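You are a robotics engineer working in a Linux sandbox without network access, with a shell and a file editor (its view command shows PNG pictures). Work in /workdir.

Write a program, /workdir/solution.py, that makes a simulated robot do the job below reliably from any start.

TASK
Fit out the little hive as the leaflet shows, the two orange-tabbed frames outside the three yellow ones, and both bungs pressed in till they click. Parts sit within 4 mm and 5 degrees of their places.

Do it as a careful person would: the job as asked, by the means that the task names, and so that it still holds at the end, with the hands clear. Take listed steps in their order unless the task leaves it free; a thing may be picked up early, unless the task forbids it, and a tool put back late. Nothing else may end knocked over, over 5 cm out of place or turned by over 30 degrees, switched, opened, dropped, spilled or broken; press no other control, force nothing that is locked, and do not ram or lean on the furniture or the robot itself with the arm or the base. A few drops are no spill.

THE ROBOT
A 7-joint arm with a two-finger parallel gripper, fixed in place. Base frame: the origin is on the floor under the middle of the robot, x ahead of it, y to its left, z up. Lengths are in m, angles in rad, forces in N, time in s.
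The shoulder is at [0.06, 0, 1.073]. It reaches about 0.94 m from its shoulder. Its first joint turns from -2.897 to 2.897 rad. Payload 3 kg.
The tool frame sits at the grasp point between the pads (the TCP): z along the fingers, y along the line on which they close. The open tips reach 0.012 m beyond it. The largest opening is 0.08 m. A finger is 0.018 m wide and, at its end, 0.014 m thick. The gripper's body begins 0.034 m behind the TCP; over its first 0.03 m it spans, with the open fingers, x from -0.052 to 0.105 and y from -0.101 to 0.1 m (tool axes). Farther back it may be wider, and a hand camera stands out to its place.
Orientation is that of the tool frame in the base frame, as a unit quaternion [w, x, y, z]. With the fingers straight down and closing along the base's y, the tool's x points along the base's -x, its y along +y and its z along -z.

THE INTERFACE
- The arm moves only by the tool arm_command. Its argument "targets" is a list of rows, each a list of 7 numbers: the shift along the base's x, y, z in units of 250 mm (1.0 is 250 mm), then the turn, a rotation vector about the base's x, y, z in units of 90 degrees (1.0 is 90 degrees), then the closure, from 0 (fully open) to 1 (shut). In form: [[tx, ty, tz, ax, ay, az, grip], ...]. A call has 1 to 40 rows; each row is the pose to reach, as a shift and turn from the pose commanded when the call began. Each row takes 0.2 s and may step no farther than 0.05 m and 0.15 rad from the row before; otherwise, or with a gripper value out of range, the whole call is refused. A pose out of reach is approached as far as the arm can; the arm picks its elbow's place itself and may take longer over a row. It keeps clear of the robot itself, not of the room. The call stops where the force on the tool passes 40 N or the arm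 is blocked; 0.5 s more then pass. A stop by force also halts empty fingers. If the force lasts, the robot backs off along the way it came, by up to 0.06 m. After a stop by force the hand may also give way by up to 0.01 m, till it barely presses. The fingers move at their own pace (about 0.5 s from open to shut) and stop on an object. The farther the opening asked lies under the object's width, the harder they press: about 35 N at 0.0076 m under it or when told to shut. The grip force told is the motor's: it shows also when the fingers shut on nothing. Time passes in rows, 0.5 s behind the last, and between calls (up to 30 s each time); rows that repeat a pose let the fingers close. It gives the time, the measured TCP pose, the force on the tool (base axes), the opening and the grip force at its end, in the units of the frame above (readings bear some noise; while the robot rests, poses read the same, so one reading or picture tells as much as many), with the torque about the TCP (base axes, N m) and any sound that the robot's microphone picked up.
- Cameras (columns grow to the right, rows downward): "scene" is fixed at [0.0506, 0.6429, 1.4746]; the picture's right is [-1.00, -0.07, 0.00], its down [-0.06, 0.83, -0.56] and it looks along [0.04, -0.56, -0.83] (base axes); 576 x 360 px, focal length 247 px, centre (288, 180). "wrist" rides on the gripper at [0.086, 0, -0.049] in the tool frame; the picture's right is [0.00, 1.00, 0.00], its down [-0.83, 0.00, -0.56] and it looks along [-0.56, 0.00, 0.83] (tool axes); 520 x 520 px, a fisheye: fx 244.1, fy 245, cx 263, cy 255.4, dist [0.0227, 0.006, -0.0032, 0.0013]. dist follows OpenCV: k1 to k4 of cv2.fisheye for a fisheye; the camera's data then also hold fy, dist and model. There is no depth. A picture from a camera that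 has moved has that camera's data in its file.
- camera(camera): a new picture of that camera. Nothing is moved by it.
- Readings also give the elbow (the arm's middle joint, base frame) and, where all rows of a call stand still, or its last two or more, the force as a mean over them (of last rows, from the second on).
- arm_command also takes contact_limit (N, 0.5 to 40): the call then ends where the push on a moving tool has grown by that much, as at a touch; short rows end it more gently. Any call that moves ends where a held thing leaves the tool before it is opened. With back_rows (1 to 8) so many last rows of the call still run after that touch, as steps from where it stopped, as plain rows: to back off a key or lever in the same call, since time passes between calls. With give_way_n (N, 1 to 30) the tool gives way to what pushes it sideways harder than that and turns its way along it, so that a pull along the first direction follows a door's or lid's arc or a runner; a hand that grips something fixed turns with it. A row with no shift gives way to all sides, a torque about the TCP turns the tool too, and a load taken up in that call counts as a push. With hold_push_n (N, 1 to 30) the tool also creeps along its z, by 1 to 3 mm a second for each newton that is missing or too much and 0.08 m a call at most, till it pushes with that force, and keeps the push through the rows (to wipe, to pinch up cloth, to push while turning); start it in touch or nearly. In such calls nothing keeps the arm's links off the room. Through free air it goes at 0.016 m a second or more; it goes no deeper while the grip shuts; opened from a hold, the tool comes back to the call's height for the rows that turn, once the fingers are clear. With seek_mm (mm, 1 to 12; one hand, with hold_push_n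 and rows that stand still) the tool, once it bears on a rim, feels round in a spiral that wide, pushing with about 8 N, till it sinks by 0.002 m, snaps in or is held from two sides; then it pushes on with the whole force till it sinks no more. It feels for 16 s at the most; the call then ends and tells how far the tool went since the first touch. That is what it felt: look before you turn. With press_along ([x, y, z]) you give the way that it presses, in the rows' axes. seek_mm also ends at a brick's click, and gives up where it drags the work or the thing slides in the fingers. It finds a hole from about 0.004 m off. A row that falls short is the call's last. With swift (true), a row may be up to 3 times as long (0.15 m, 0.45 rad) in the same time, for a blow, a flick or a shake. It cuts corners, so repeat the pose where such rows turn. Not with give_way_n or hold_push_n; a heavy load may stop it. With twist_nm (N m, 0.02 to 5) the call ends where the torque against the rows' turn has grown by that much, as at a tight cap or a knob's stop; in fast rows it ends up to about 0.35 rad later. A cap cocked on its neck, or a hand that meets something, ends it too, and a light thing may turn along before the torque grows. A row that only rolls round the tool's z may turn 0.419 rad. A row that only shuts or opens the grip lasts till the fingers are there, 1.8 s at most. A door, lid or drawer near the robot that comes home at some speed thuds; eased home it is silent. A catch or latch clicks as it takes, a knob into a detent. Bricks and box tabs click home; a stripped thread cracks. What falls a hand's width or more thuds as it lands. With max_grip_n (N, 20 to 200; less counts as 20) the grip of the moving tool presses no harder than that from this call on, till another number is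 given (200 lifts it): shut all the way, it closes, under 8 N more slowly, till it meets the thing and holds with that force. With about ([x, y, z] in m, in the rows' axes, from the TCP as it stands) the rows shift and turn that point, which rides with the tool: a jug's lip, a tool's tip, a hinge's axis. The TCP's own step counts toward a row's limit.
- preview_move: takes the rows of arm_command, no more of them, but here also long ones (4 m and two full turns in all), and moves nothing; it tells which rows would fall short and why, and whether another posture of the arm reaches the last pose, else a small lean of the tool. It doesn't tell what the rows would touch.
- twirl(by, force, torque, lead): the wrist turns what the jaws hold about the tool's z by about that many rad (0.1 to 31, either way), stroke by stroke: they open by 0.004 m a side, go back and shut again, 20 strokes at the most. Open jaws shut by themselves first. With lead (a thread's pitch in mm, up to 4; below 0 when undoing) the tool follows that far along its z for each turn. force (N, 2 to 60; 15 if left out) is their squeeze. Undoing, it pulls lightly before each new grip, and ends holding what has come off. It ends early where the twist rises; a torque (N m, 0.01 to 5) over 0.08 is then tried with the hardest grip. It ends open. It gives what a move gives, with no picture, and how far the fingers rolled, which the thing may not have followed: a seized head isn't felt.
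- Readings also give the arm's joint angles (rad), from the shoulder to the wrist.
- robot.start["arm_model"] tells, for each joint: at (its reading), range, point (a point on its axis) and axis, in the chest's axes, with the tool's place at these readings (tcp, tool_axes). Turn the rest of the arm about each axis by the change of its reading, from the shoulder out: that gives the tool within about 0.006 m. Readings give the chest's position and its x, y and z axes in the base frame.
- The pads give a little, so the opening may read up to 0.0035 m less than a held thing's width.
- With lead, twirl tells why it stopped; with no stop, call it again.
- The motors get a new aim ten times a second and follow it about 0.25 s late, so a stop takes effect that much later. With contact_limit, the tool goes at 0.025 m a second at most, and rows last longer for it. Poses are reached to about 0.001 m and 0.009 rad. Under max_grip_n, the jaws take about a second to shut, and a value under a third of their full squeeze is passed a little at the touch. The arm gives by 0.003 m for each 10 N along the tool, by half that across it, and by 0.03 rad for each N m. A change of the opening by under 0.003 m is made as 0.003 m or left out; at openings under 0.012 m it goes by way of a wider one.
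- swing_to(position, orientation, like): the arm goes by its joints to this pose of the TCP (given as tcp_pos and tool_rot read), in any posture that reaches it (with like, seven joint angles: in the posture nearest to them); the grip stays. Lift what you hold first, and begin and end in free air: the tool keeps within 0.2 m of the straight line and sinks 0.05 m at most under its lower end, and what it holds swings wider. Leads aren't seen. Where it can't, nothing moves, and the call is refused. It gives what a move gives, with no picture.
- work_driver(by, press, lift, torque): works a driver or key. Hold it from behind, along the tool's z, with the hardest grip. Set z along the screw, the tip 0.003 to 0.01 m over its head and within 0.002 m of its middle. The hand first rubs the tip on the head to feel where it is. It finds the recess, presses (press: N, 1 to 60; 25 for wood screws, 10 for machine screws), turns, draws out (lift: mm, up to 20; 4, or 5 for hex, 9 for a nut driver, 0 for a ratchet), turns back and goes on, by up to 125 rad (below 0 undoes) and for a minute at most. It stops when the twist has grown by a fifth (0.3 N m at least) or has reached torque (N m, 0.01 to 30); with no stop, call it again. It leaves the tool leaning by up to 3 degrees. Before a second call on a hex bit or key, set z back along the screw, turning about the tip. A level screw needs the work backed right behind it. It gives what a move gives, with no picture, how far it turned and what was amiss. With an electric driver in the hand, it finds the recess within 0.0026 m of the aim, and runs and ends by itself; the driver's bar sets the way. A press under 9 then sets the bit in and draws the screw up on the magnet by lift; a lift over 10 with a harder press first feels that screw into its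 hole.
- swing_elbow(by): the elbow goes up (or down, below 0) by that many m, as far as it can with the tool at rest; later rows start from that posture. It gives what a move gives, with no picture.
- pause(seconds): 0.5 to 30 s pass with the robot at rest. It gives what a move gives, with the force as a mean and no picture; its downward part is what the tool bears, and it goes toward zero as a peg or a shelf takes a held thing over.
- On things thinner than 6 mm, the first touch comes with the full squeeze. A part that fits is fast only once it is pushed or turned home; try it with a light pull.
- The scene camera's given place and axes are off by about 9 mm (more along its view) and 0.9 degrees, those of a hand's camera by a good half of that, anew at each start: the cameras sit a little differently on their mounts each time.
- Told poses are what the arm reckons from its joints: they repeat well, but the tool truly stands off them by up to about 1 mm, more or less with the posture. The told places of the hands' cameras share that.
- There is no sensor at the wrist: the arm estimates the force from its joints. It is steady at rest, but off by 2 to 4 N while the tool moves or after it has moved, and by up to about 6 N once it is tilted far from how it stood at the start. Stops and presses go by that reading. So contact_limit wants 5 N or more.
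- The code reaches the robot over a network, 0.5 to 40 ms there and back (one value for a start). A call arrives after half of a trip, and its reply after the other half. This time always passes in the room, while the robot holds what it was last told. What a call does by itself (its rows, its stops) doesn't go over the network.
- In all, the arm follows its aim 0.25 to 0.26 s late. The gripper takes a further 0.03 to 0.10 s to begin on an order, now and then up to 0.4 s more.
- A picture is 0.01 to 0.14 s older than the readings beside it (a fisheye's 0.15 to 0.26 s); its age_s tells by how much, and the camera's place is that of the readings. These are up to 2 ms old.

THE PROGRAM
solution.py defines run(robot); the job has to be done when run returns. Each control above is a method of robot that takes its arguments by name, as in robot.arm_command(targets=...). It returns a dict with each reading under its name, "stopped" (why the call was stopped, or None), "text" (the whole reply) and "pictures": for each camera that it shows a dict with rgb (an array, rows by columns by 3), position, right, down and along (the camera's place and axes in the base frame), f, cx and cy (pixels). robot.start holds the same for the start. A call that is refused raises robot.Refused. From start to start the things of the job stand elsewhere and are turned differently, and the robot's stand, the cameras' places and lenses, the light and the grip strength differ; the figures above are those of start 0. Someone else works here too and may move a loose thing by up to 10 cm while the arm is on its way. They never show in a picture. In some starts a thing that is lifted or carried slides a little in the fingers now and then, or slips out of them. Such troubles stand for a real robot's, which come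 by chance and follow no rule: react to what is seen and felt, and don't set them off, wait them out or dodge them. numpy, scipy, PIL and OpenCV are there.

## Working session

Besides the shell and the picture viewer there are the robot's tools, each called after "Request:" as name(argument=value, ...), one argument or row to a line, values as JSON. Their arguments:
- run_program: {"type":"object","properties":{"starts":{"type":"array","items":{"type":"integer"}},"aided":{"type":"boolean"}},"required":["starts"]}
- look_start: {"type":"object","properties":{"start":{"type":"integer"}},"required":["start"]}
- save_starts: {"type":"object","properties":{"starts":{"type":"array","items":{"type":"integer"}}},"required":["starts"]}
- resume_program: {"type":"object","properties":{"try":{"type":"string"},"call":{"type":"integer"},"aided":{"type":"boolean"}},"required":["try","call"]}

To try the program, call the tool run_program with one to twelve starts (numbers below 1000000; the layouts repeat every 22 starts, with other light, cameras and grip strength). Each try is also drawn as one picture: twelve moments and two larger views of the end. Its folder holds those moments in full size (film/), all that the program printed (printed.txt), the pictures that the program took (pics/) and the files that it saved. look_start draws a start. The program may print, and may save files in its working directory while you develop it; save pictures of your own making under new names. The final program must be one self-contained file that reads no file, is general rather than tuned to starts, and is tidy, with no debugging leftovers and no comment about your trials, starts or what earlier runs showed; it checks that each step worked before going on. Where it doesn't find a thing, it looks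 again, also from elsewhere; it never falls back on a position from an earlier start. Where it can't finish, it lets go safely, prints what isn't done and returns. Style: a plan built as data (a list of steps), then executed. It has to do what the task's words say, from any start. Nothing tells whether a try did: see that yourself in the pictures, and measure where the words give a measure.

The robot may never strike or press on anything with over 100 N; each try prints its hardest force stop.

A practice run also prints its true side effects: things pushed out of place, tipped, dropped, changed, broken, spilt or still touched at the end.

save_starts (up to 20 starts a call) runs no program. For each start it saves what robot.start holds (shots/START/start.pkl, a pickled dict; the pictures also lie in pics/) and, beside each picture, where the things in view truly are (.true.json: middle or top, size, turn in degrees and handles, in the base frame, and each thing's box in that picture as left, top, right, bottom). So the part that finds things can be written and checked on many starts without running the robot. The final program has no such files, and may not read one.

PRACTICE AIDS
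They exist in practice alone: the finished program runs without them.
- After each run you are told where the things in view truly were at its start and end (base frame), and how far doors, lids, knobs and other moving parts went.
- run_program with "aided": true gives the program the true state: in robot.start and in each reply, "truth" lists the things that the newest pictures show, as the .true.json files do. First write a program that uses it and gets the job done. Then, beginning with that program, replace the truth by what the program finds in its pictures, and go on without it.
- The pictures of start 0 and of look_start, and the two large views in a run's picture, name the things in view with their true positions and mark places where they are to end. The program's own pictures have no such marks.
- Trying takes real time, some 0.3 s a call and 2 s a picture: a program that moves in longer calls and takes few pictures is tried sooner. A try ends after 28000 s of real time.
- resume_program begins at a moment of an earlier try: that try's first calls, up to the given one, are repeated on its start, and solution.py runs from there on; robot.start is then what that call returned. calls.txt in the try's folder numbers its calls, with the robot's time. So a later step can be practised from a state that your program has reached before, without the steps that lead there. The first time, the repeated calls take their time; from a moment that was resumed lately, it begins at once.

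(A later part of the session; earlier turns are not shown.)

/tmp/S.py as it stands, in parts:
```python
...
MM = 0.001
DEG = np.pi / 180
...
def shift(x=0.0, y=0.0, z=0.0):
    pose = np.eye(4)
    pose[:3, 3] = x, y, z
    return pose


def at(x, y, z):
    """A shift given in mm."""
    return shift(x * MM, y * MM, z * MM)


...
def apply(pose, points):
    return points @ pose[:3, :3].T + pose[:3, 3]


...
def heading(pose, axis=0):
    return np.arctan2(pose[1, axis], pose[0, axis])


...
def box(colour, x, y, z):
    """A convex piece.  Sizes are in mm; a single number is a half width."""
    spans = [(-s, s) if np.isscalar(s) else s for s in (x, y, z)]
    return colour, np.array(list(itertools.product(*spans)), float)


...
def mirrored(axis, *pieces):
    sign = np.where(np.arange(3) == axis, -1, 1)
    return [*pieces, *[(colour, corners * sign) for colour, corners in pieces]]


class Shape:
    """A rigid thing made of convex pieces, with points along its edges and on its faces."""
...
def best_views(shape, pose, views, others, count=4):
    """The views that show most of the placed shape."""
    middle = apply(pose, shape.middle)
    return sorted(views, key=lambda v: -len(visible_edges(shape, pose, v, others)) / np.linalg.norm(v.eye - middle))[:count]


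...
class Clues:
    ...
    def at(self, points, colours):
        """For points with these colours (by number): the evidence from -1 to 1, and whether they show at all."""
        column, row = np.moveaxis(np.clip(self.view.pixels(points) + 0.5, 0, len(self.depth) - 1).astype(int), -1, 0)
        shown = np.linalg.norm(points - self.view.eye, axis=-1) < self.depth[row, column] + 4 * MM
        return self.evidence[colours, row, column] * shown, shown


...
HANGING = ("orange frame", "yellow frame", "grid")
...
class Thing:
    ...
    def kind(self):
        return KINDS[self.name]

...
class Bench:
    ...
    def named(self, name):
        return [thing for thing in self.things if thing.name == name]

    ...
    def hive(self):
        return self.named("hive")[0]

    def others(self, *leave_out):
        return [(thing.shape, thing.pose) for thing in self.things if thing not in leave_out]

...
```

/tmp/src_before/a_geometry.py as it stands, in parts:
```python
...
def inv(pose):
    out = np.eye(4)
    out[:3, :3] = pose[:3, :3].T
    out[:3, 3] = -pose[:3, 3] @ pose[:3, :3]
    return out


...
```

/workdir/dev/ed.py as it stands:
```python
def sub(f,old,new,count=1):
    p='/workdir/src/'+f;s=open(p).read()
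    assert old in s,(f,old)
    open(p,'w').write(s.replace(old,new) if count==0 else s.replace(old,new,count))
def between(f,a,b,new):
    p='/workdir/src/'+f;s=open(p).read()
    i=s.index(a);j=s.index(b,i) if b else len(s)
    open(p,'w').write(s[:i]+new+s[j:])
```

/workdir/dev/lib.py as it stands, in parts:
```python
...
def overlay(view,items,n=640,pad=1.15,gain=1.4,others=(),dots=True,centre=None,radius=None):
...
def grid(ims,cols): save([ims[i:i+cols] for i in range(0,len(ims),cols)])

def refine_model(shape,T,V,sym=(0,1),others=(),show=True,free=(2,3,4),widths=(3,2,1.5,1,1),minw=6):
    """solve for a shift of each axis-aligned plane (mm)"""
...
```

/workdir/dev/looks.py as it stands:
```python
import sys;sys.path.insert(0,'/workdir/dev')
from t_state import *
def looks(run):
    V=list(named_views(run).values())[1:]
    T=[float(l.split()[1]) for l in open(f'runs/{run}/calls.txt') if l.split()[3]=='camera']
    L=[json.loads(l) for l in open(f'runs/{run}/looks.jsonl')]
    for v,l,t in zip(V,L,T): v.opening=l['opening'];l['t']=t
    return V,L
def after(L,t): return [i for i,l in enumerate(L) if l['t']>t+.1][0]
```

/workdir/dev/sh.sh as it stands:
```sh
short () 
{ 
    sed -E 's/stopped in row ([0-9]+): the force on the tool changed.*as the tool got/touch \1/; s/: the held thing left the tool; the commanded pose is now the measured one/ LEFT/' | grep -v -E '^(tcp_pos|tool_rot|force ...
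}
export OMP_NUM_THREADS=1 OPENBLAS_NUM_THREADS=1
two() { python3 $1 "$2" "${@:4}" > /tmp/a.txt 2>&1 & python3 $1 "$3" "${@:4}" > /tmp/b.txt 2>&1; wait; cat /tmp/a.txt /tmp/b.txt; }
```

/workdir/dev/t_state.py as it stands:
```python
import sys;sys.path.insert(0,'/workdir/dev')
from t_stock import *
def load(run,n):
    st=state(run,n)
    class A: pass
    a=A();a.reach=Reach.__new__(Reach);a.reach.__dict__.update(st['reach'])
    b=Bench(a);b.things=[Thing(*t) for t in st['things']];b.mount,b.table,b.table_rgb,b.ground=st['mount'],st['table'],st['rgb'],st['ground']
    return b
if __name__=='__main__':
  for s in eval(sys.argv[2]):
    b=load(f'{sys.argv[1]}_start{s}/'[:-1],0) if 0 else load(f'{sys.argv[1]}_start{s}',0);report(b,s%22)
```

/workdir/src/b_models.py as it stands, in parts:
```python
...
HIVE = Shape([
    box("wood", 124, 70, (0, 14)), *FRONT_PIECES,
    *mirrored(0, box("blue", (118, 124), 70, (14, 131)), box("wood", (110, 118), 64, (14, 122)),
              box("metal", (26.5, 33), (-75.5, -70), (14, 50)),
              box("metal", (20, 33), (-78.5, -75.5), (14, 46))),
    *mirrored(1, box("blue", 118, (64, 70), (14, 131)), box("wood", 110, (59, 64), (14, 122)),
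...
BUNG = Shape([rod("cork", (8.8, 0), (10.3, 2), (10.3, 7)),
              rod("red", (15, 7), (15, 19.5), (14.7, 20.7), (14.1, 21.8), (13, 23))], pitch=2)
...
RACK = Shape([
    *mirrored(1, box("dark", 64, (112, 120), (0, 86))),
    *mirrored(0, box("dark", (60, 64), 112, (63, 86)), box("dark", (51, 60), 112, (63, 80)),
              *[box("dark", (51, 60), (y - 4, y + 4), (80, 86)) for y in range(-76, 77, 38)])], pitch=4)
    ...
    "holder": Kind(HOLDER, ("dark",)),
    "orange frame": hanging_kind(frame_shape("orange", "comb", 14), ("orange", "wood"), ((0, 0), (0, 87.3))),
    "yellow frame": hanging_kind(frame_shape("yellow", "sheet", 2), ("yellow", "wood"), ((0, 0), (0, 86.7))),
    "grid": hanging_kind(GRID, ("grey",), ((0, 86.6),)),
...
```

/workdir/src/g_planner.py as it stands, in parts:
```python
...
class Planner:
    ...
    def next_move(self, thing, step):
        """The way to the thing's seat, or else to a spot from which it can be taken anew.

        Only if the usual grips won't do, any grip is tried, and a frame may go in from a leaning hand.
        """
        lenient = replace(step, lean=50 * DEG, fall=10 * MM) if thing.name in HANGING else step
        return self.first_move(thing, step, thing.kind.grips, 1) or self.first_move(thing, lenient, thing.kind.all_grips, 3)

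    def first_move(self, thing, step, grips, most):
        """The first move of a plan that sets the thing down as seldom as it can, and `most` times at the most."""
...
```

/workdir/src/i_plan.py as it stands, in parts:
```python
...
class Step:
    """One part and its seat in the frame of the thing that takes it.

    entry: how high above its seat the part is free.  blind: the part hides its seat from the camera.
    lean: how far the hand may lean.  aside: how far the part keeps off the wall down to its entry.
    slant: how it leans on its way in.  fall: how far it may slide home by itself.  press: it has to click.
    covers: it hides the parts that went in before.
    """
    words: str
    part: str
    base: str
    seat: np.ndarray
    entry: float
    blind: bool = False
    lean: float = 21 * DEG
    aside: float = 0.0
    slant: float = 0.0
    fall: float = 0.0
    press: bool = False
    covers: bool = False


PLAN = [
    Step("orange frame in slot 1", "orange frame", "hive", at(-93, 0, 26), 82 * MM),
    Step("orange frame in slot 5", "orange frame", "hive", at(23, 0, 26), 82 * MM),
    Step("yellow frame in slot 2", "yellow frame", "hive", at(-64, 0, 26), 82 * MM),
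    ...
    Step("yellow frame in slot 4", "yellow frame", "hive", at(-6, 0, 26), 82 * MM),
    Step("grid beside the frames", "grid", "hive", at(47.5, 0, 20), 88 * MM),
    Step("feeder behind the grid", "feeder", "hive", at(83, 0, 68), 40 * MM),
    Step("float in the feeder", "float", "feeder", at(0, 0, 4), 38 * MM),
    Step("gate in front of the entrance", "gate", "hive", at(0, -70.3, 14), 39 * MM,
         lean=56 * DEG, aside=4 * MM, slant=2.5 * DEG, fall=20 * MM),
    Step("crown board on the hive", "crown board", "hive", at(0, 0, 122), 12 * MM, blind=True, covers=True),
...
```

```bash
cd /workdir; . dev/sh.sh; cat dev/t_route.py; python3 - <<'E'
import sys;sys.path.insert(0,'dev')
from ed import *
sub('b_models.py','((0, 0), (0, 87.3))','((0, 0), (0, 87.5))')
sub('b_models.py','((0, 0), (0, 86.7))','((0, 0), (0, 87.5))')
sub('g_planner.py','''        Only if the usual grips won't do, any grip is tried, and a frame may go in from a leaning hand.
        """
        lenient = replace(step, lean=50 * DEG, fall=10 * MM) if thing.name in HANGING else step
        return self.first_move(thing, step, thing.kind.grips, 1) or self.first_move(thing, lenient, thing.kind.all_grips, 3)
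''','''        Only if the usual grips won't do, any grip is tried, with all that the step allows at need.
        """
        return (self.first_move(thing, step, thing.kind.grips, 1)
                or self.first_move(thing, replace(step, **step.at_need), thing.kind.all_grips, 3))
''')
sub('i_plan.py','''    covers: it hides the parts that went in before.
''','''    covers: it hides the parts that went in before.  at_need: looser figures, for when there is no way otherwise.
''')
sub('i_plan.py','''    covers: bool = False


''','''    covers: bool = False
    at_need: dict = field(default_factory=dict)


LEANING = {"lean": 50 * DEG, "fall": 10 * MM}
''')
sub('i_plan.py',', 82 * MM),',', 82 * MM, at_need=LEANING),',0)
sub('i_plan.py',', 88 * MM),',', 88 * MM, at_need=LEANING),',0)
sub('i_plan.py','lean=56 * DEG, aside=4 * MM, slant=2.5 * DEG, fall=20 * MM)','lean=41 * DEG, aside=8 * MM, slant=2.5 * DEG, fall=20 * MM, at_need={"lean": 56 * DEG})')
sub('i_plan.py','at(0, -70.3, 14)','at(0, -70, 14)')
E
two dev/t_route.py '[0,1,2,3,4,5,6,7,8,9,10]' '[11,12,13,14,15,16,17,18,19,20,21]' > /tmp/route_3.txt; diff /tmp/route_after.txt /tmp/route_3.txt | cut -c1-250 | head -60
```

```text
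import sys;sys.path.insert(0,'/workdir/dev')
from t_plan import *
from plan_lay import draw
ims=[]
for s in eval(sys.argv[1]):
    b=bench(s);P=Planner(b);o=f'{s:2d} ';t0=time.time()
    for n,st in enumerate(PLAN):
        t1=time.time();todo=PLAN[n:]
        w=P.hive_move(todo if st.part=='crown board' else todo[:1],todo) if n<10 else None
        if w: d,a=apart(b.hive.pose,w.goal);o+=f'HIVE@{n} {d/MM:.0f}mm {a/DEG:.0f}deg ({time.time()-t1:.0f}s) ';b.moved(b.hive,w.rest)
        for k in range(4):
            c=[(P.next_move(t,st),t) for t in b.named(st.part) if not t.fitted][:1]
            w,th=c[0]
            if not w: o+=f'**{st.part} STUCK** ';break
            tag=f'{lean_of(th.pose@w.grip.pose)/DEG:.0f}>{lean_of(w.goal@w.grip.pose)/DEG:.0f}'
            if w.final:
                if k or st.part=='gate' or tag!='0>0': o+=f'{st.part[:2]}{tag}'+(f' fall{(w.goal[2,3]-.754)/MM:.0f} ' if st.part=='gate' else ' ')
                if st.part=='gate' and 'draw' in sys.argv: ims.append(draw(b.others()+hand_parts(th.pose@w.grip.pose,.03),str(s)))
                break
            o+=f'{st.part[:2].upper()}[{tag} {apart(th.pose,w.goal)[0]/MM:.0f}] ';th.pose=w.rest
        th.pose=b.named(st.base)[0].pose@st.seat;th.fitted=True
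    print(o,f'{time.time()-t0:.0f}s',flush=True)
if ims: grid(ims,4)
1,7c1,7
<  0 fe15>15 fl15>15 GA[15>14 256] ga56>2 fall17 bu15>15 bu15>15 RO[30>30 119] ro0>0  47s
<  1 GA[45>16 127] ga56>2 fall17 HIVE@9 64mm 70deg (38s) bu15>15 bu15>15 ro20>20  58s
<  2 fl15>15 GA[15>14 34] ga56>2 fall17 RO[21>21 70] ro10>10  83s
<  3 GA[0>9 76] ga56>2 fall17 ro20>20  12s
<  4 fl15>15 GA[15>14 22] ga56>3 fall17 bu15>15 RO[13>13 58] ro0>0  103s
<  5 fl15>15 GA[1>1 43] ga56>2 fall17 RO[31>31 121] ro10>10  43s
<  6 GA[15>14 239] ga56>2 fall17 ro10>10  37s
---
>  0 fe15>15 fl15>15 GA[15>14 256] ga56>2 fall20 bu15>15 bu15>15 RO[30>30 119] ro0>0  7s
>  1 GA[45>16 127] ga56>2 fall20 HIVE@9 64mm 70deg (37s) bu15>15 bu15>15 ro20>20  43s
>  2 fl15>15 GA[15>14 35] ga56>2 fall20 RO[21>21 70] ro10>10  7s
>  3 GA[0>9 76] ga56>2 fall20 ro20>20  6s
>  4 fl15>15 GA[15>14 22] ga56>3 fall20 bu15>15 RO[13>13 58] ro0>0  7s
>  5 fl15>15 GA[1>1 43] ga56>2 fall20 RO[31>31 121] ro10>10  9s
>  6 GA[15>14 239] ga56>2 fall20 ro10>10  7s
9,22c9,22
<  8 or15>15 FL[30>30 287] fl0>0 GA[15>14 99] ga56>2 fall17 ro40>40  36s
<  9 GA[15>14 60] ga56>2 fall17 bu15>15 RO[30>30 153] ro0>0  48s
< 10 fl15>15 GA[15>14 167] ga56>2 fall17 RO[13>13 61] ro0>0  74s
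< 11 or15>15 gr15>15 HIVE@6 48mm 15deg (2s) fe15>15 fl15>15 GA[15>14 53] ga56>2 fall17 cr15>15 BU[30>30 110] bu0>0 bu15>15 RO[24>24 89] ro10>10  79s
< 12 fe15>15 HIVE@8 39mm 0deg (3s) ga56>2 fall17 bu15>15 RO[31>31 104] ro0>0  27s
< 13 GA[0>9 227] ga56>2 fall17 cr15>15  14s
< 14 or15>15 ye15>15 GA[15>14 63] ga56>2 fall17 RO[31>31 131] ro0>0  46s
< 15 GA[15>14 53] ga56>3 fall17 bu15>15 bu15>15 ro20>20  32s
< 16 GA[15>14 412] ga56>2 fall17 RO[21>21 74] ro0>0  109s
< 17 GA[1>1 169] ga56>2 fall17 RO[30>30 112] ro0>0  83s
< 18 GA[15>14 46] ga56>2 fall17 RO[31>31 82] ro10>10  73s
< 19 GA[15>4 24] ga56>2 fall17 ro30>30  23s
< 20 GA[15>14 115] ga56>2 fall17 cr15>15 bu15>15 bu15>15 RO[21>21 80] ro20>20  47s
< 21 GA[30>26 317] ga56>3 fall17 ro20>20  23s
---
>  8 or15>15 FL[30>30 287] fl0>0 GA[15>14 99] ga56>2 fall20 ro40>40  10s
>  9 GA[15>14 61] ga56>2 fall20 bu15>15 RO[30>30 153] ro0>0  9s
> 10 fl15>15 GA[15>14 167] ga56>2 fall20 RO[13>13 61] ro0>0  7s
> 11 or15>15 gr15>15 HIVE@6 48mm 15deg (2s) fe15>15 fl15>15 GA[15>14 53] ga56>2 fall20 cr15>15 BU[30>30 110] bu0>0 bu15>15 RO[24>24 89] ro10>10  12s
> 12 fe15>15 HIVE@8 39mm 0deg (3s) ga56>2 fall20 bu15>15 RO[31>31 104] ro0>0  7s
> 13 GA[0>29 251] ga56>2 fall20 cr15>15  11s
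> 14 or15>15 ye15>15 GA[15>14 63] ga56>2 fall20 RO[31>31 131] ro0>0  7s
> 15 GA[15>14 53] ga56>3 fall20 bu15>15 bu15>15 ro20>20  7s
> 16 GA[15>14 411] ga56>2 fall20 RO[21>21 74] ro0>0  7s
> 17 GA[1>1 170] ga56>2 fall20 RO[30>30 112] ro0>0  8s
> 18 GA[15>14 46] ga56>2 fall20 RO[31>31 82] ro10>10  7s
> 19 GA[30>31 20] ga56>2 fall20 ro30>30  11s
> 20 GA[15>14 115] ga56>2 fall20 cr15>15 bu15>15 bu15>15 RO[21>21 80] ro20>20  8s
> 21 GA[30>26 317] ga56>3 fall20 ro20>20  6s
```

```bash
cd /workdir; python3 - <<'E'
import sys;sys.path.insert(0,'dev')
from ed import *
sub('i_plan.py','at(0, -70, 14)','at(0, -70.3, 14)')
E
sed -i 's/^POOL = .*/POOL = [0, 1, 2, 3, 4, 5, 6, 9, 12]/; s/^DROPS = .*/DROPS = 3/' dev/x_slip.py; cat dev/x_log.py dev/x_slip.py > /tmp/x.py; python3 dev/build.py /tmp/x.py; python3 -c "import solution"
```

```text
2141 lines
```

Request:
run_program(
  starts=[0,1,2,3,4,7,8,10,13,21],
  aided=true,
)

```text
start 0: the program ran to its end; ended at 987 s after 501 calls; force stops 0; side effects: none; picture: runs/022_start0/film.png
truly, at the start (base frame, m): hive box middle [0.759, 0.25, 0.805], turned -3.0 degrees; full comb frame middle [0.755, -0.074, 0.797], turned -90.0 degrees; wax sheet frame middle [0.755, 0.04, 0.797], turned -90.0 degrees; wax sheet frame middle [0.755, -0.036, 0.797], turned -90.0 degrees; wax sheet frame middle [0.755, -0.15, 0.797], turned -90.0 degrees; full comb frame middle [0.755, -0.112, 0.797], turned -90.0 degrees; queen excluder grid middle [0.755, 0.002, 0.794], turned -90.0 degrees; green feeder middle [0.619, 0.045, 0.766], turned -127.0 degrees; cork float middle [0.569, -0.111, 0.763], turned 32.0 degrees; entrance gate middle [0.524, 0.234, 0.752], turned 4.0 degrees; crown board middle [0.576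, 0.543, 0.754], turned -103.0 degrees; hive roof middle [0.779, 0.512, 0.777], turned -96.0 degrees; red bung middle [0.586, 0.234, 0.751], turned -172.0 degrees; red bung middle [0.542, 0.32, 0.751], turned 178.0 degrees
truly, at the end (base frame, m): hive box middle [0.761, 0.25, 0.805], turned -3.0 degrees; hive roof middle [0.762, 0.265, 0.896], turned 177.0 degrees; hive leaflet middle [1.043, 0.517, 0.873], turned -86.0 degrees
yellow frame in slot 4: forced drop
grid beside the frames: forced drop
feeder behind the grid: forced drop
roof on top: the hand met something on its way to the roof
roof on top: the hand met something on its way to the roof
The hive is fitted out.

start 1: the program ran to its end; ended at 1454 s after 739 calls; force stops 0; side effects: none; picture: runs/022_start1/film.png
truly, at the start (base frame, m): hive box middle [0.711, 0.224, 0.805], turned -88.0 degrees; full comb frame middle [0.705, -0.124, 0.797], turned -90.0 degrees; wax sheet frame middle [0.705, -0.01, 0.797], turned -90.0 degrees; wax sheet frame middle [0.705, -0.086, 0.797], turned -90.0 degrees; wax sheet frame middle [0.705, -0.2, 0.797], turned -90.0 degrees; full comb frame middle [0.705, -0.162, 0.797], turned -90.0 degrees; queen excluder grid middle [0.705, -0.048, 0.794], turned -90.0 degrees; green feeder middle [0.525, -0.04, 0.766], turned -90.0 degrees; cork float middle [0.582, -0.214, 0.763], turned 106.0 degrees; entrance gate middle [0.557, 0.034, 0.752], turned -26.0 degrees; crown board middle [0.516, 0.54, 0.754], turned -82.0 degrees; hive roof middle [0.703, 0.519, 0.777], turned -87.0 degrees; red bung middle [0.478, 0.221, 0.751], turned 95.0 degrees; red bung middle [0.675, 0.042, 0.751], turned -69.0 degrees
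truly, at the end (base frame, m): hive box middle [0.662, 0.26, 0.805], turned -156.0 degrees; entrance gate middle [0.634, 0.322, 0.787], turned -156.0 degrees; hive roof middle [0.667, 0.244, 0.896], turned 24.0 degrees; red bung middle [0.675, 0.042, 0.751], turned -69.0 degrees; hive leaflet middle [0.937, 0.498, 0.873], turned -95.0 degrees
yellow frame in slot 3: forced drop
grid beside the frames: forced drop
feeder behind the grid: forced drop
float in the feeder: the float has shifted too far in the fingers
second bung pressed in: the hand met something on its way to the bung
second bung pressed in: the hand met something on its way to the bung
second bung pressed in: the hand met something on its way to the bung
second bung pressed in: the hand met something on its way to the bung
second bung pressed in: the hand met something on its way to the bung
second bung pressed in: the hand met something on its way to the bung
second bung pressed in: the hand met something on its way to the bung
second bung pressed in: the hand met something on its way to the bung
GAVE UP second bung pressed in no success in 8 attempts
The hive is fitted out.

start 2: the program ran to its end; ended at 1199 s after 619 calls; force stops 0; side effects: none; picture: runs/022_start2/film.png
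truly, at the start (base frame, m): hive box middle [0.78, 0.138, 0.805], turned 30.0 degrees; full comb frame middle [0.805, -0.174, 0.797], turned -90.0 degrees; wax sheet frame middle [0.805, -0.06, 0.797], turned -90.0 degrees; wax sheet frame middle [0.805, -0.136, 0.797], turned -90.0 degrees; wax sheet frame middle [0.805, -0.25, 0.797], turned -90.0 degrees; full comb frame middle [0.805, -0.212, 0.797], turned -90.0 degrees; queen excluder grid middle [0.805, -0.098, 0.794], turned -90.0 degrees; green feeder middle [0.635, -0.081, 0.766], turned 153.0 degrees; cork float middle [0.679, -0.246, 0.763], turned 30.0 degrees; entrance gate middle [0.573, 0.249, 0.752], turned 166.0 degrees; crown board middle [0.599, 0.505, 0.754], turned -89.0 degrees; hive roof middle [0.806, 0.483, 0.777], turned -102.0 degrees; red bung middle [0.541, -0.023, 0.751], turned 3.0 degrees; red bung middle [0.579, -0.192, 0.751], turned -128.0 degrees
truly, at the end (base frame, m): hive box middle [0.781, 0.123, 0.805], turned 29.0 degrees; full comb frame middle [0.649, -0.038, 0.749], turned -132.0 degrees; wax sheet frame middle [0.769, 0.134, 0.813], turned 29.0 degrees; wax sheet frame middle [0.744, 0.119, 0.813], turned 29.0 degrees; wax sheet frame middle [0.718, 0.105, 0.813], turned 29.0 degrees; full comb frame middle [0.693, 0.091, 0.813], turned -151.0 degrees; queen excluder grid middle [0.816, 0.16, 0.81], turned 29.0 degrees; green feeder middle [0.846, 0.177, 0.834], turned 29.0 degrees; cork float middle [0.845, 0.176, 0.835], turned 29.0 degrees; entrance gate middle [0.814, 0.063, 0.787], turned 29.0 degrees; crown board middle [0.689, 0.294, 0.763], turned -164.0 degrees; hive roof middle [0.806, 0.483, 0.777], turned -102.0 degrees; red bung middle [0.541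, -0.023, 0.751], turned 3.0 degrees; red bung middle [0.567, -0.207, 0.751], turned -121.0 degrees; hive leaflet middle [1.075, 0.326, 0.873], turned -82.0 degrees
orange frame in slot 5: forced drop
GAVE UP orange frame in slot 5 there is no way to bring the orange frame to its place
crown board on the hive: forced drop
crown board on the hive: the fingers missed the crown board
crown board on the hive: the fingers missed the crown board
crown board on the hive: the fingers missed the crown board
crown board on the hive: the fingers missed the crown board
crown board on the hive: the fingers missed the crown board
crown board on the hive: the fingers missed the crown board
GAVE UP crown board on the hive no success in 8 attempts
Stopped: no success in 8 attempts.
Not done: roof on top.

start 3: the program ran to its end; ended at 802 s after 409 calls; force stops 0; side effects: none; picture: runs/022_start3/film.png
truly, at the start (base frame, m): hive box middle [0.751, 0.115, 0.805], turned 8.0 degrees; full comb frame middle [0.755, -0.174, 0.797], turned -90.0 degrees; wax sheet frame middle [0.755, -0.06, 0.797], turned -90.0 degrees; wax sheet frame middle [0.755, -0.136, 0.797], turned -90.0 degrees; wax sheet frame middle [0.755, -0.25, 0.797], turned -90.0 degrees; full comb frame middle [0.755, -0.212, 0.797], turned -90.0 degrees; queen excluder grid middle [0.755, -0.098, 0.794], turned -90.0 degrees; green feeder middle [0.63, -0.141, 0.766], turned 35.0 degrees; cork float middle [0.535, -0.27, 0.763], turned -157.0 degrees; entrance gate middle [0.539, 0.174, 0.752], turned -11.0 degrees; crown board middle [0.555, 0.471, 0.754], turned 77.0 degrees; hive roof middle [0.746, 0.448, 0.777], turned -91.0 degrees; red bung middle [0.482, 0.064, 0.751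], turned -96.0 degrees; red bung middle [0.532, -0.025, 0.751], turned -148.0 degrees
truly, at the end (base frame, m): hive box middle [0.752, 0.116, 0.805], turned 8.0 degrees; entrance gate middle [0.762, 0.049, 0.787], turned 8.0 degrees; hive roof middle [0.749, 0.132, 0.896], turned 8.0 degrees; hive leaflet middle [0.977, 0.456, 0.873], turned -94.0 degrees
yellow frame in slot 3: forced drop
feeder behind the grid: forced drop
roof on top: forced drop
The hive is fitted out.

start 4: the program ran to its end; ended at 726 s after 312 calls; force stops 0; side effects: none; picture: runs/022_start4/film.png
truly, at the start (base frame, m): hive box middle [0.686, 0.118, 0.805], turned 177.0 degrees; full comb frame middle [0.705, -0.124, 0.797], turned -90.0 degrees; wax sheet frame middle [0.705, -0.01, 0.797], turned -90.0 degrees; wax sheet frame middle [0.705, -0.086, 0.797], turned -90.0 degrees; wax sheet frame middle [0.705, -0.2, 0.797], turned -90.0 degrees; full comb frame middle [0.705, -0.162, 0.797], turned -90.0 degrees; queen excluder grid middle [0.705, -0.048, 0.794], turned -90.0 degrees; green feeder middle [0.553, -0.052, 0.766], turned 117.0 degrees; cork float middle [0.549, -0.153, 0.763], turned 121.0 degrees; entrance gate middle [0.502, 0.275, 0.752], turned 12.0 degrees; crown board middle [0.512, 0.481, 0.754], turned -94.0 degrees; hive roof middle [0.713, 0.544, 0.777], turned -76.0 degrees; red bung middle [0.656, 0.273, 0.751], turned 111.0 degrees; red bung middle [0.595, 0.285, 0.751], turned 163.0 degrees
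truly, at the end (base frame, m): hive box middle [0.686, 0.118, 0.805], turned 177.0 degrees; full comb frame middle [0.777, 0.098, 0.813], turned 178.0 degrees; wax sheet frame middle [0.749, 0.099, 0.813], turned -3.0 degrees; wax sheet frame middle [0.691, 0.101, 0.813], turned 178.0 degrees; wax sheet frame middle [0.719, 0.101, 0.813], turned 177.0 degrees; full comb frame middle [0.869, 0.044, 0.749], turned 1.0 degrees; queen excluder grid middle [0.647, 0.107, 0.837], turned 25.0 degrees; green feeder middle [0.553, -0.052, 0.766], turned 117.0 degrees; cork float middle [0.549, -0.153, 0.763], turned 121.0 degrees; entrance gate middle [0.502, 0.275, 0.752], turned 12.0 degrees; crown board middle [0.512, 0.481, 0.754], turned -94.0 degrees; hive roof middle [0.713, 0.544, 0.777], turned -76.0 degrees; red bung middle [0.656, 0.273, 0.751], turned 111.0 degrees; red bung middle [0.595, 0.285, 0.751], turned 163.0 degrees; hive leaflet middle [0.978, 0.372, 0.873], turned -97.0 degrees
orange frame in slot 1: forced drop
GAVE UP orange frame in slot 5 there is no way to bring the orange frame to its place
grid beside the frames: forced drop
No swing: it found no way there; nothing moved
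GAVE UP grid beside the frames the grid is not to be seen
Stopped: the grid is not to be seen.
Not done: feeder behind the grid; float in the feeder; gate in front of the entrance; crown board on the hive; first bung pressed in; second bung pressed in; roof on top.

start 7: the program ran to its end; ended at 1061 s after 483 calls; force stops 0; side effects: none; picture: runs/022_start7/film.png
truly, at the start (base frame, m): hive box middle [0.731, 0.205, 0.805], turned -83.0 degrees; full comb frame middle [0.705, -0.074, 0.797], turned -90.0 degrees; wax sheet frame middle [0.705, 0.04, 0.797], turned -90.0 degrees; wax sheet frame middle [0.705, -0.036, 0.797], turned -90.0 degrees; wax sheet frame middle [0.705, -0.15, 0.797], turned -90.0 degrees; full comb frame middle [0.705, -0.112, 0.797], turned -90.0 degrees; queen excluder grid middle [0.705, 0.002, 0.794], turned -90.0 degrees; green feeder middle [0.524, 0.063, 0.766], turned -88.0 degrees; cork float middle [0.537, -0.067, 0.763], turned 24.0 degrees; entrance gate middle [0.488, 0.15, 0.768], turned 84.0 degrees; crown board middle [0.548, 0.485, 0.754], turned -90.0 degrees; hive roof middle [0.745, 0.504, 0.777], turned -98.0 degrees; red bung middle [0.463, 0.304, 0.751], turned 44.0 degrees; red bung middle [0.453, -0.029, 0.751], turned -132.0 degrees
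truly, at the end (base frame, m): hive box middle [0.731, 0.205, 0.805], turned -83.0 degrees; full comb frame middle [0.736, 0.299, 0.813], turned -83.0 degrees; wax sheet frame middle [0.745, 0.225, 0.807], turned -54.0 degrees; wax sheet frame middle [0.74, 0.271, 0.813], turned -83.0 degrees; wax sheet frame middle [0.745, 0.187, 0.806], turned 138.0 degrees; full comb frame middle [0.822, 0.036, 0.749], turned 123.0 degrees; queen excluder grid middle [0.705, 0.001, 0.794], turned -90.0 degrees; green feeder middle [0.524, 0.063, 0.766], turned -88.0 degrees; cork float middle [0.537, -0.067, 0.763], turned 24.0 degrees; entrance gate middle [0.488, 0.15, 0.768], turned 84.0 degrees; crown board middle [0.548, 0.485, 0.754], turned -90.0 degrees; hive roof middle [0.745, 0.504, 0.777], turned -98.0 degrees; red bung middle [0.463, 0.304, 0.751], turned 44.0 degrees; red bung middle [0.453, -0.029, 0.751], turned -132.0 degrees; hive leaflet middle [0.98, 0.46, 0.873], turned -95.0 degrees
orange frame in slot 5: forced drop
GAVE UP orange frame in slot 5 there is no way to bring the orange frame to its place
yellow frame in slot 2: forced drop
yellow frame in slot 2: the yellow frame does not go in
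No swing: it found no way there; nothing moved
the arm does not get there
No swing: it found no way there; nothing moved
yellow frame in slot 3: forced drop
No swing: it found no way there; nothing moved
GAVE UP yellow frame in slot 3 the yellow frame is not to be seen
Stopped: the yellow frame is not to be seen.
Not done: yellow frame in slot 4; grid beside the frames; feeder behind the grid; float in the feeder; gate in front of the entrance; crown board on the hive; first bung pressed in; second bung pressed in; roof on top.

start 8: the program ran to its end; ended at 1332 s after 642 calls; force stops 0; side effects: none; picture: runs/022_start8/film.png
truly, at the start (base frame, m): hive box middle [0.788, 0.199, 0.805], turned -88.0 degrees; full comb frame middle [0.755, -0.124, 0.797], turned -90.0 degrees; wax sheet frame middle [0.755, -0.01, 0.797], turned -90.0 degrees; wax sheet frame middle [0.755, -0.086, 0.797], turned -90.0 degrees; wax sheet frame middle [0.755, -0.2, 0.797], turned -90.0 degrees; full comb frame middle [0.755, -0.162, 0.797], turned -90.0 degrees; queen excluder grid middle [0.755, -0.048, 0.794], turned -90.0 degrees; green feeder middle [0.644, -0.185, 0.766], turned -177.0 degrees; cork float middle [0.874, -0.314, 0.763], turned 21.0 degrees; entrance gate middle [0.59, 0.131, 0.752], turned -127.0 degrees; crown board middle [0.536, 0.39, 0.754], turned 84.0 degrees; hive roof middle [0.72, 0.547, 0.777], turned -92.0 degrees; red bung middle [0.589, 0.024, 0.751], turned -83.0 degrees; red bung middle [0.598, -0.054, 0.751], turned -111.0 degrees
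truly, at the end (base frame, m): hive box middle [0.788, 0.198, 0.805], turned -88.0 degrees; entrance gate middle [0.72, 0.196, 0.787], turned -88.0 degrees; hive roof middle [0.803, 0.198, 0.896], turned -88.0 degrees; hive leaflet middle [1.017, 0.333, 0.873], turned -90.0 degrees
yellow frame in slot 2: forced drop
yellow frame in slot 2: stopped in row 6: the held thing left the tool; the commanded pose is now the measured one
yellow frame in slot 2: stopped in row 5: the held thing left the tool; the commanded pose is now the measured one
feeder behind the grid: the fingers missed the feeder
feeder behind the grid: stopped in row 5: the held thing left the tool; the commanded pose is now the measured one
crown board on the hive: forced drop
roof on top: forced drop
The hive is fitted out.

start 10: the program ran to its end; ended at 2086 s after 1109 calls; force stops 1, the hardest at 40 N; side effects: none; picture: runs/022_start10/film.png
truly, at the start (base frame, m): hive box middle [0.687, 0.232, 0.805], turned -127.0 degrees; full comb frame middle [0.705, -0.074, 0.797], turned -90.0 degrees; wax sheet frame middle [0.705, 0.04, 0.797], turned -90.0 degrees; wax sheet frame middle [0.705, -0.036, 0.797], turned -90.0 degrees; wax sheet frame middle [0.705, -0.15, 0.797], turned -90.0 degrees; full comb frame middle [0.705, -0.112, 0.797], turned -90.0 degrees; queen excluder grid middle [0.705, 0.002, 0.794], turned -90.0 degrees; green feeder middle [0.513, 0.032, 0.766], turned 103.0 degrees; cork float middle [0.569, -0.07, 0.763], turned 33.0 degrees; entrance gate middle [0.432, 0.153, 0.752], turned 123.0 degrees; crown board middle [0.499, 0.544, 0.754], turned -89.0 degrees; hive roof middle [0.713, 0.55, 0.777], turned -81.0 degrees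; red bung middle [0.503, 0.383, 0.751], turned -56.0 degrees; red bung middle [0.501, 0.315, 0.751], turned -105.0 degrees
truly, at the end (base frame, m): hive box middle [0.687, 0.231, 0.805], turned -127.0 degrees; crown board middle [0.701, 0.221, 0.876], turned -127.0 degrees; hive roof middle [0.697, 0.233, 0.907], turned -126.0 degrees; hive leaflet middle [0.985, 0.411, 0.873], turned -85.0 degrees
orange frame in slot 5: stopped in row 4: the held thing left the tool; the commanded pose is now the measured one
yellow frame in slot 4: forced drop
crown board on the hive: forced drop
roof on top: forced drop
No swing: it found no way there; nothing moved
roof on top: the hive is not to be seen
No swing: it found no way there; nothing moved
roof on top: the hive is not to be seen
No swing: it found no way there; nothing moved
roof on top: the hive is not to be seen
No swing: it found no way there; nothing moved
roof on top: the hive is not to be seen
No swing: it found no way there; nothing moved
roof on top: the hive is not to be seen
No swing: it found no way there; nothing moved
roof on top: the hive is not to be seen
GAVE UP roof on top no success in 8 attempts
The hive is fitted out.

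start 13: the program ran to its end; ended at 1383 s after 645 calls; force stops 0; side effects: none; picture: runs/022_start13/film.png
truly, at the start (base frame, m): hive box middle [0.683, 0.132, 0.805], turned 7.0 degrees; full comb frame middle [0.705, -0.124, 0.797], turned -90.0 degrees; wax sheet frame middle [0.705, -0.01, 0.797], turned -90.0 degrees; wax sheet frame middle [0.705, -0.086, 0.797], turned -90.0 degrees; wax sheet frame middle [0.705, -0.2, 0.797], turned -90.0 degrees; full comb frame middle [0.705, -0.162, 0.797], turned -90.0 degrees; queen excluder grid middle [0.705, -0.048, 0.794], turned -90.0 degrees; green feeder middle [0.593, -0.262, 0.766], turned -2.0 degrees; cork float middle [0.517, -0.048, 0.763], turned -107.0 degrees; entrance gate middle [0.452, 0.159, 0.752], turned 45.0 degrees; crown board middle [0.568, 0.62, 0.754], turned 92.0 degrees; hive roof middle [0.715, 0.366, 0.777], turned 6.0 degrees; red bung middle [0.473, 0.269, 0.751], turned -59.0 degrees; red bung middle [0.465, 0.389, 0.751], turned 129.0 degrees
truly, at the end (base frame, m): hive box middle [0.686, 0.131, 0.805], turned 8.0 degrees; full comb frame middle [0.705, -0.162, 0.797], turned -90.0 degrees; entrance gate middle [0.695, 0.064, 0.787], turned 8.0 degrees; hive roof middle [0.683, 0.147, 0.896], turned -172.0 degrees; hive leaflet middle [0.993, 0.418, 0.873], turned -90.0 degrees
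orange frame in slot 1: forced drop
No swing: it found no way there; nothing moved
GAVE UP orange frame in slot 1 the orange frame is not to be seen
grid beside the frames: forced drop
crown board on the hive: forced drop
The hive is fitted out.

start 21: the program ran to its end; ended at 1276 s after 699 calls; force stops 0; side effects: none; picture: runs/022_start21/film.png
truly, at the start (base frame, m): hive box middle [0.625, 0.302, 0.805], turned 95.0 degrees; full comb frame middle [0.655, -0.024, 0.797], turned -90.0 degrees; wax sheet frame middle [0.655, 0.09, 0.797], turned -90.0 degrees; wax sheet frame middle [0.655, 0.014, 0.797], turned -90.0 degrees; wax sheet frame middle [0.655, -0.1, 0.797], turned -90.0 degrees; full comb frame middle [0.655, -0.062, 0.797], turned -90.0 degrees; queen excluder grid middle [0.655, 0.052, 0.794], turned -90.0 degrees; green feeder middle [0.491, -0.099, 0.766], turned -21.0 degrees; cork float middle [0.619, -0.176, 0.763], turned 126.0 degrees; entrance gate middle [0.479, 0.237, 0.751], turned -139.0 degrees; crown board middle [0.446, 0.622, 0.754], turned -91.0 degrees; hive roof middle [0.64, 0.598, 0.777], turned -88.0 degrees; red bung middle [0.435, 0.338, 0.751], turned -95.0 degrees; red bung middle [0.475, 0.063, 0.751], turned 90.0 degrees
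truly, at the end (base frame, m): hive box middle [0.639, 0.299, 0.805], turned 95.0 degrees; hive roof middle [0.624, 0.296, 0.896], turned -85.0 degrees; hive leaflet middle [0.873, 0.486, 0.873], turned -85.0 degrees
yellow frame in slot 2: forced drop
feeder behind the grid: forced drop
crown board on the hive: forced drop
crown board on the hive: the crown board does not go in
second bung pressed in: the fingers missed the bung
The hive is fitted out.
```

```bash
cd /workdir; . dev/sh.sh; sed -n '/== second bung/,/== roof/p' runs/022_start1/log.txt | grep  "way\|met at" | short 130; cat > /tmp/v.py <<'E'
import sys;sys.path.insert(0,'/workdir/dev')
from looks import *
V,L=looks('022_start1')
b=load('022_start1',11)
rack=b.named('rack')[0];bung=[t for t in b.named('bung') if not t.fitted][0]
print(rack.pose[:3,3],heading(rack.pose)/DEG,apply(inv(rack.pose),bung.middle))
c=sorted(range(len(V)),key=lambda i:np.linalg.norm(V[i].eye-bung.middle))
ims=[overlay(V[i],[(RACK,rack.pose),(BUNG,bung.pose)],n=500,centre=(0,110,40),radius=100) for i in (c[0],c[8],c[20])]
grid(ims,3)
E
python3 /tmp/v.py
```

```text
  way bung True False 15.0 15.01 30.0 46.0 [603.82, 216.49, 862.35] 0.11 True
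   met at [17.8, 0.2, -67.2, 0.1, -0.1, 0.1] [1.2, -0.2, 1.4] [0.23, 0.21, 0.02]
  TROUBLE the hand met something on its way to the bung
  way bung True False 15.0 14.89 30.0 46.0 [603.82, 216.49, 862.35] 0.11 True
   met at [16.9, -0.4, -66.7, 0.2, -0.0, 0.0] [0.1, -0.5, 1.4] [0.32, 0.17, 0.0]
  TROUBLE the hand met something on its way to the bung
  way bung True False 14.65 14.66 30.0 46.0 [603.82, 216.49, 862.35] 0.11 False
   met at [16.1, -0.8, -64.1, -0.1, -0.1, 0.0] [0.9, -1.3, 1.6] [0.24, 0.15, -0.03]
  TROUBLE the hand met something on its way to the bung
  way bung True False 15.0 15.05 30.0 46.0 [603.82, 216.49, 862.35] 0.11 True
   met at [17.7, -0.5, -66.9, -0.1, 0.3, 0.3] [0.3, -1.4, 1.4] [0.28, 0.16, 0.01]
  TROUBLE the hand met something on its way to the bung
  way bung True False 15.0 14.89 30.0 46.0 [603.82, 216.49, 862.35] 0.11 True
   met at [17.2, -0.2, -64.7, -0.3, 0.1, -0.1] [0.6, -1.4, 1.9] [0.16, 0.22, -0.06]
  TROUBLE the hand met something on its way to the bung
  way bung True False 15.0 15.05 30.0 46.0 [603.82, 216.49, 862.35] 0.11 True
   met at [17.0, -0.1, -67.0, 0.2, -0.0, -0.4] [0.5, 0.0, 1.6] [0.21, 0.23, -0.12]
  TROUBLE the hand met something on its way to the bung
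  way bung True False 8.67 8.57 30.0 46.0 [603.82, 216.49, 862.35] 0.11 False
   met at [10.7, -0.3, -69.3, -0.2, 0.0, -0.1] [1.3, -1.0, 1.9] [0.14, 0.17, -0.18]
  TROUBLE the hand met something on its way to the bung
  way bung True False 15.0 14.89 30.0 46.0 [603.82, 216.49, 862.35] 0.11 True
   met at [16.8, -0.1, -65.3, 0.0, -0.0, 0.1] [-0.8, 0.0, 0.5] [0.23, 0.18, -0.11]
  TROUBLE the hand met something on its way to the bung
[ 0.70480511 -0.10725603  0.73926756] -0.2193438189449157 [-0.02998333  0.14676438  0.0115    ]
```

View /workdir/dev/m.png

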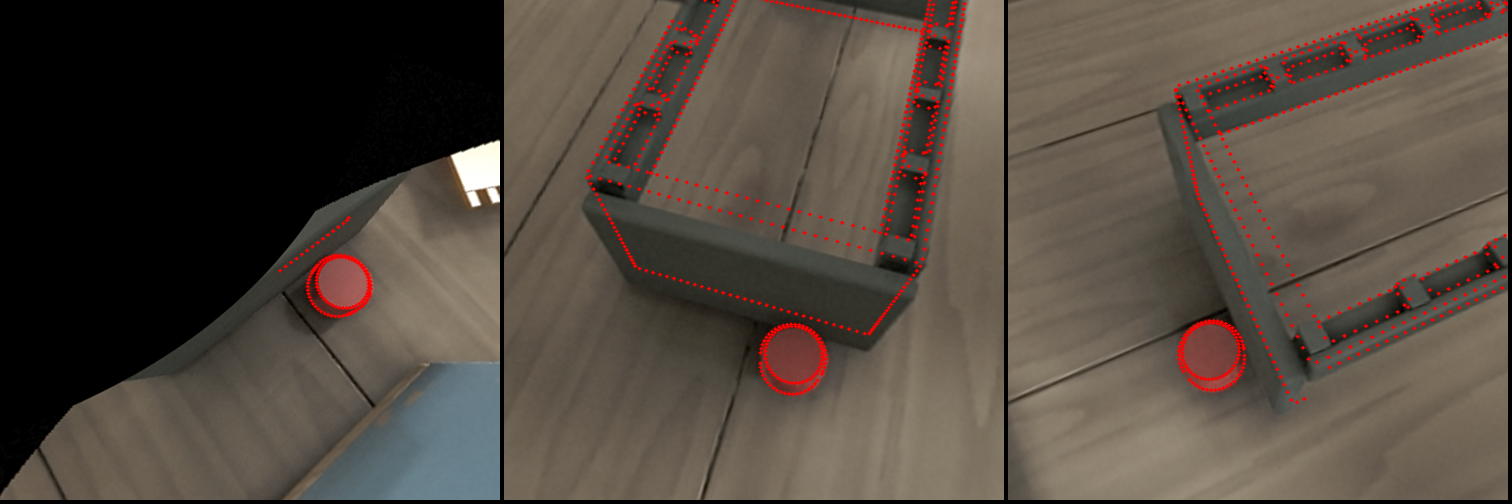

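```bash
cd /workdir; . dev/sh.sh; cat > /tmp/v.py <<'E'
import sys;sys.path.insert(0,'/workdir/dev')
from looks import *
V,L=looks('022_start1')
b=load('022_start1',11)
T=shift(.705,-.105,b.table)
R=Shape([
    *mirrored(1, box("dark", 66, (120, 128), (0, 82))),
    *mirrored(0, box("dark", (60, 64), 120, (63, 86)), box("dark", (51, 60), 120, (63, 80)),
              *[box("dark", (51, 60), (y - 4, y + 4), (80, 86)) for y in range(-114, 115, 38)])], pitch=3)
n0=[i for i,l in enumerate(L) if sum(t[2] for t in l['things'])>=7][0]
W=best_views(R,T,[v for v,l in list(zip(V,L))[n0:] if not l['held']],b.others(b.named('rack')[0]),40)
W2=[]
for v in W:
    if all(np.linalg.norm(v.eye-w.eye)>.05 for w in W2): W2.append(v)
print(len(W2))
refine_model(R,T,W2[:12],others=[(HIVE,b.hive.pose)],widths=(5,4,3,2,1.5,1,1),minw=15)
grid([overlay(v,[(R,T)],n=500,pad=.9) for v in W2[:6]],3)
E
python3 /tmp/v.py
```

```text
9
x51- -> 51.3 (2516) | x60- -> 63.9 (1081) | x60+ -> 63.4 (506) | x64+ -> 64.8 (1649) | x66+ -> 65.2 (755) | y4+ -> 3.8 (164) | y34- -> 34.2 (177) | y42+ -> 41.8 (206) | y72- -> 72.4 (155) | y80+ -> 79.9 (216) | y110- -> 110.4 (187) | y118+ -> 118.0 (243) | y120- -> 120.7 (1062) | y120+ -> 119.4 (161) | y128+ -> 129.3 (1199) | z0- -> 1.7 (159) | z63- -> 62.2 (402) | z80- -> 84.4 (217) | z80+ -> 78.9 (405) | z82+ -> 77.5 (536) | z86+ -> 84.9 (1296)
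pose [-0.05  0.3  -2.06]
```

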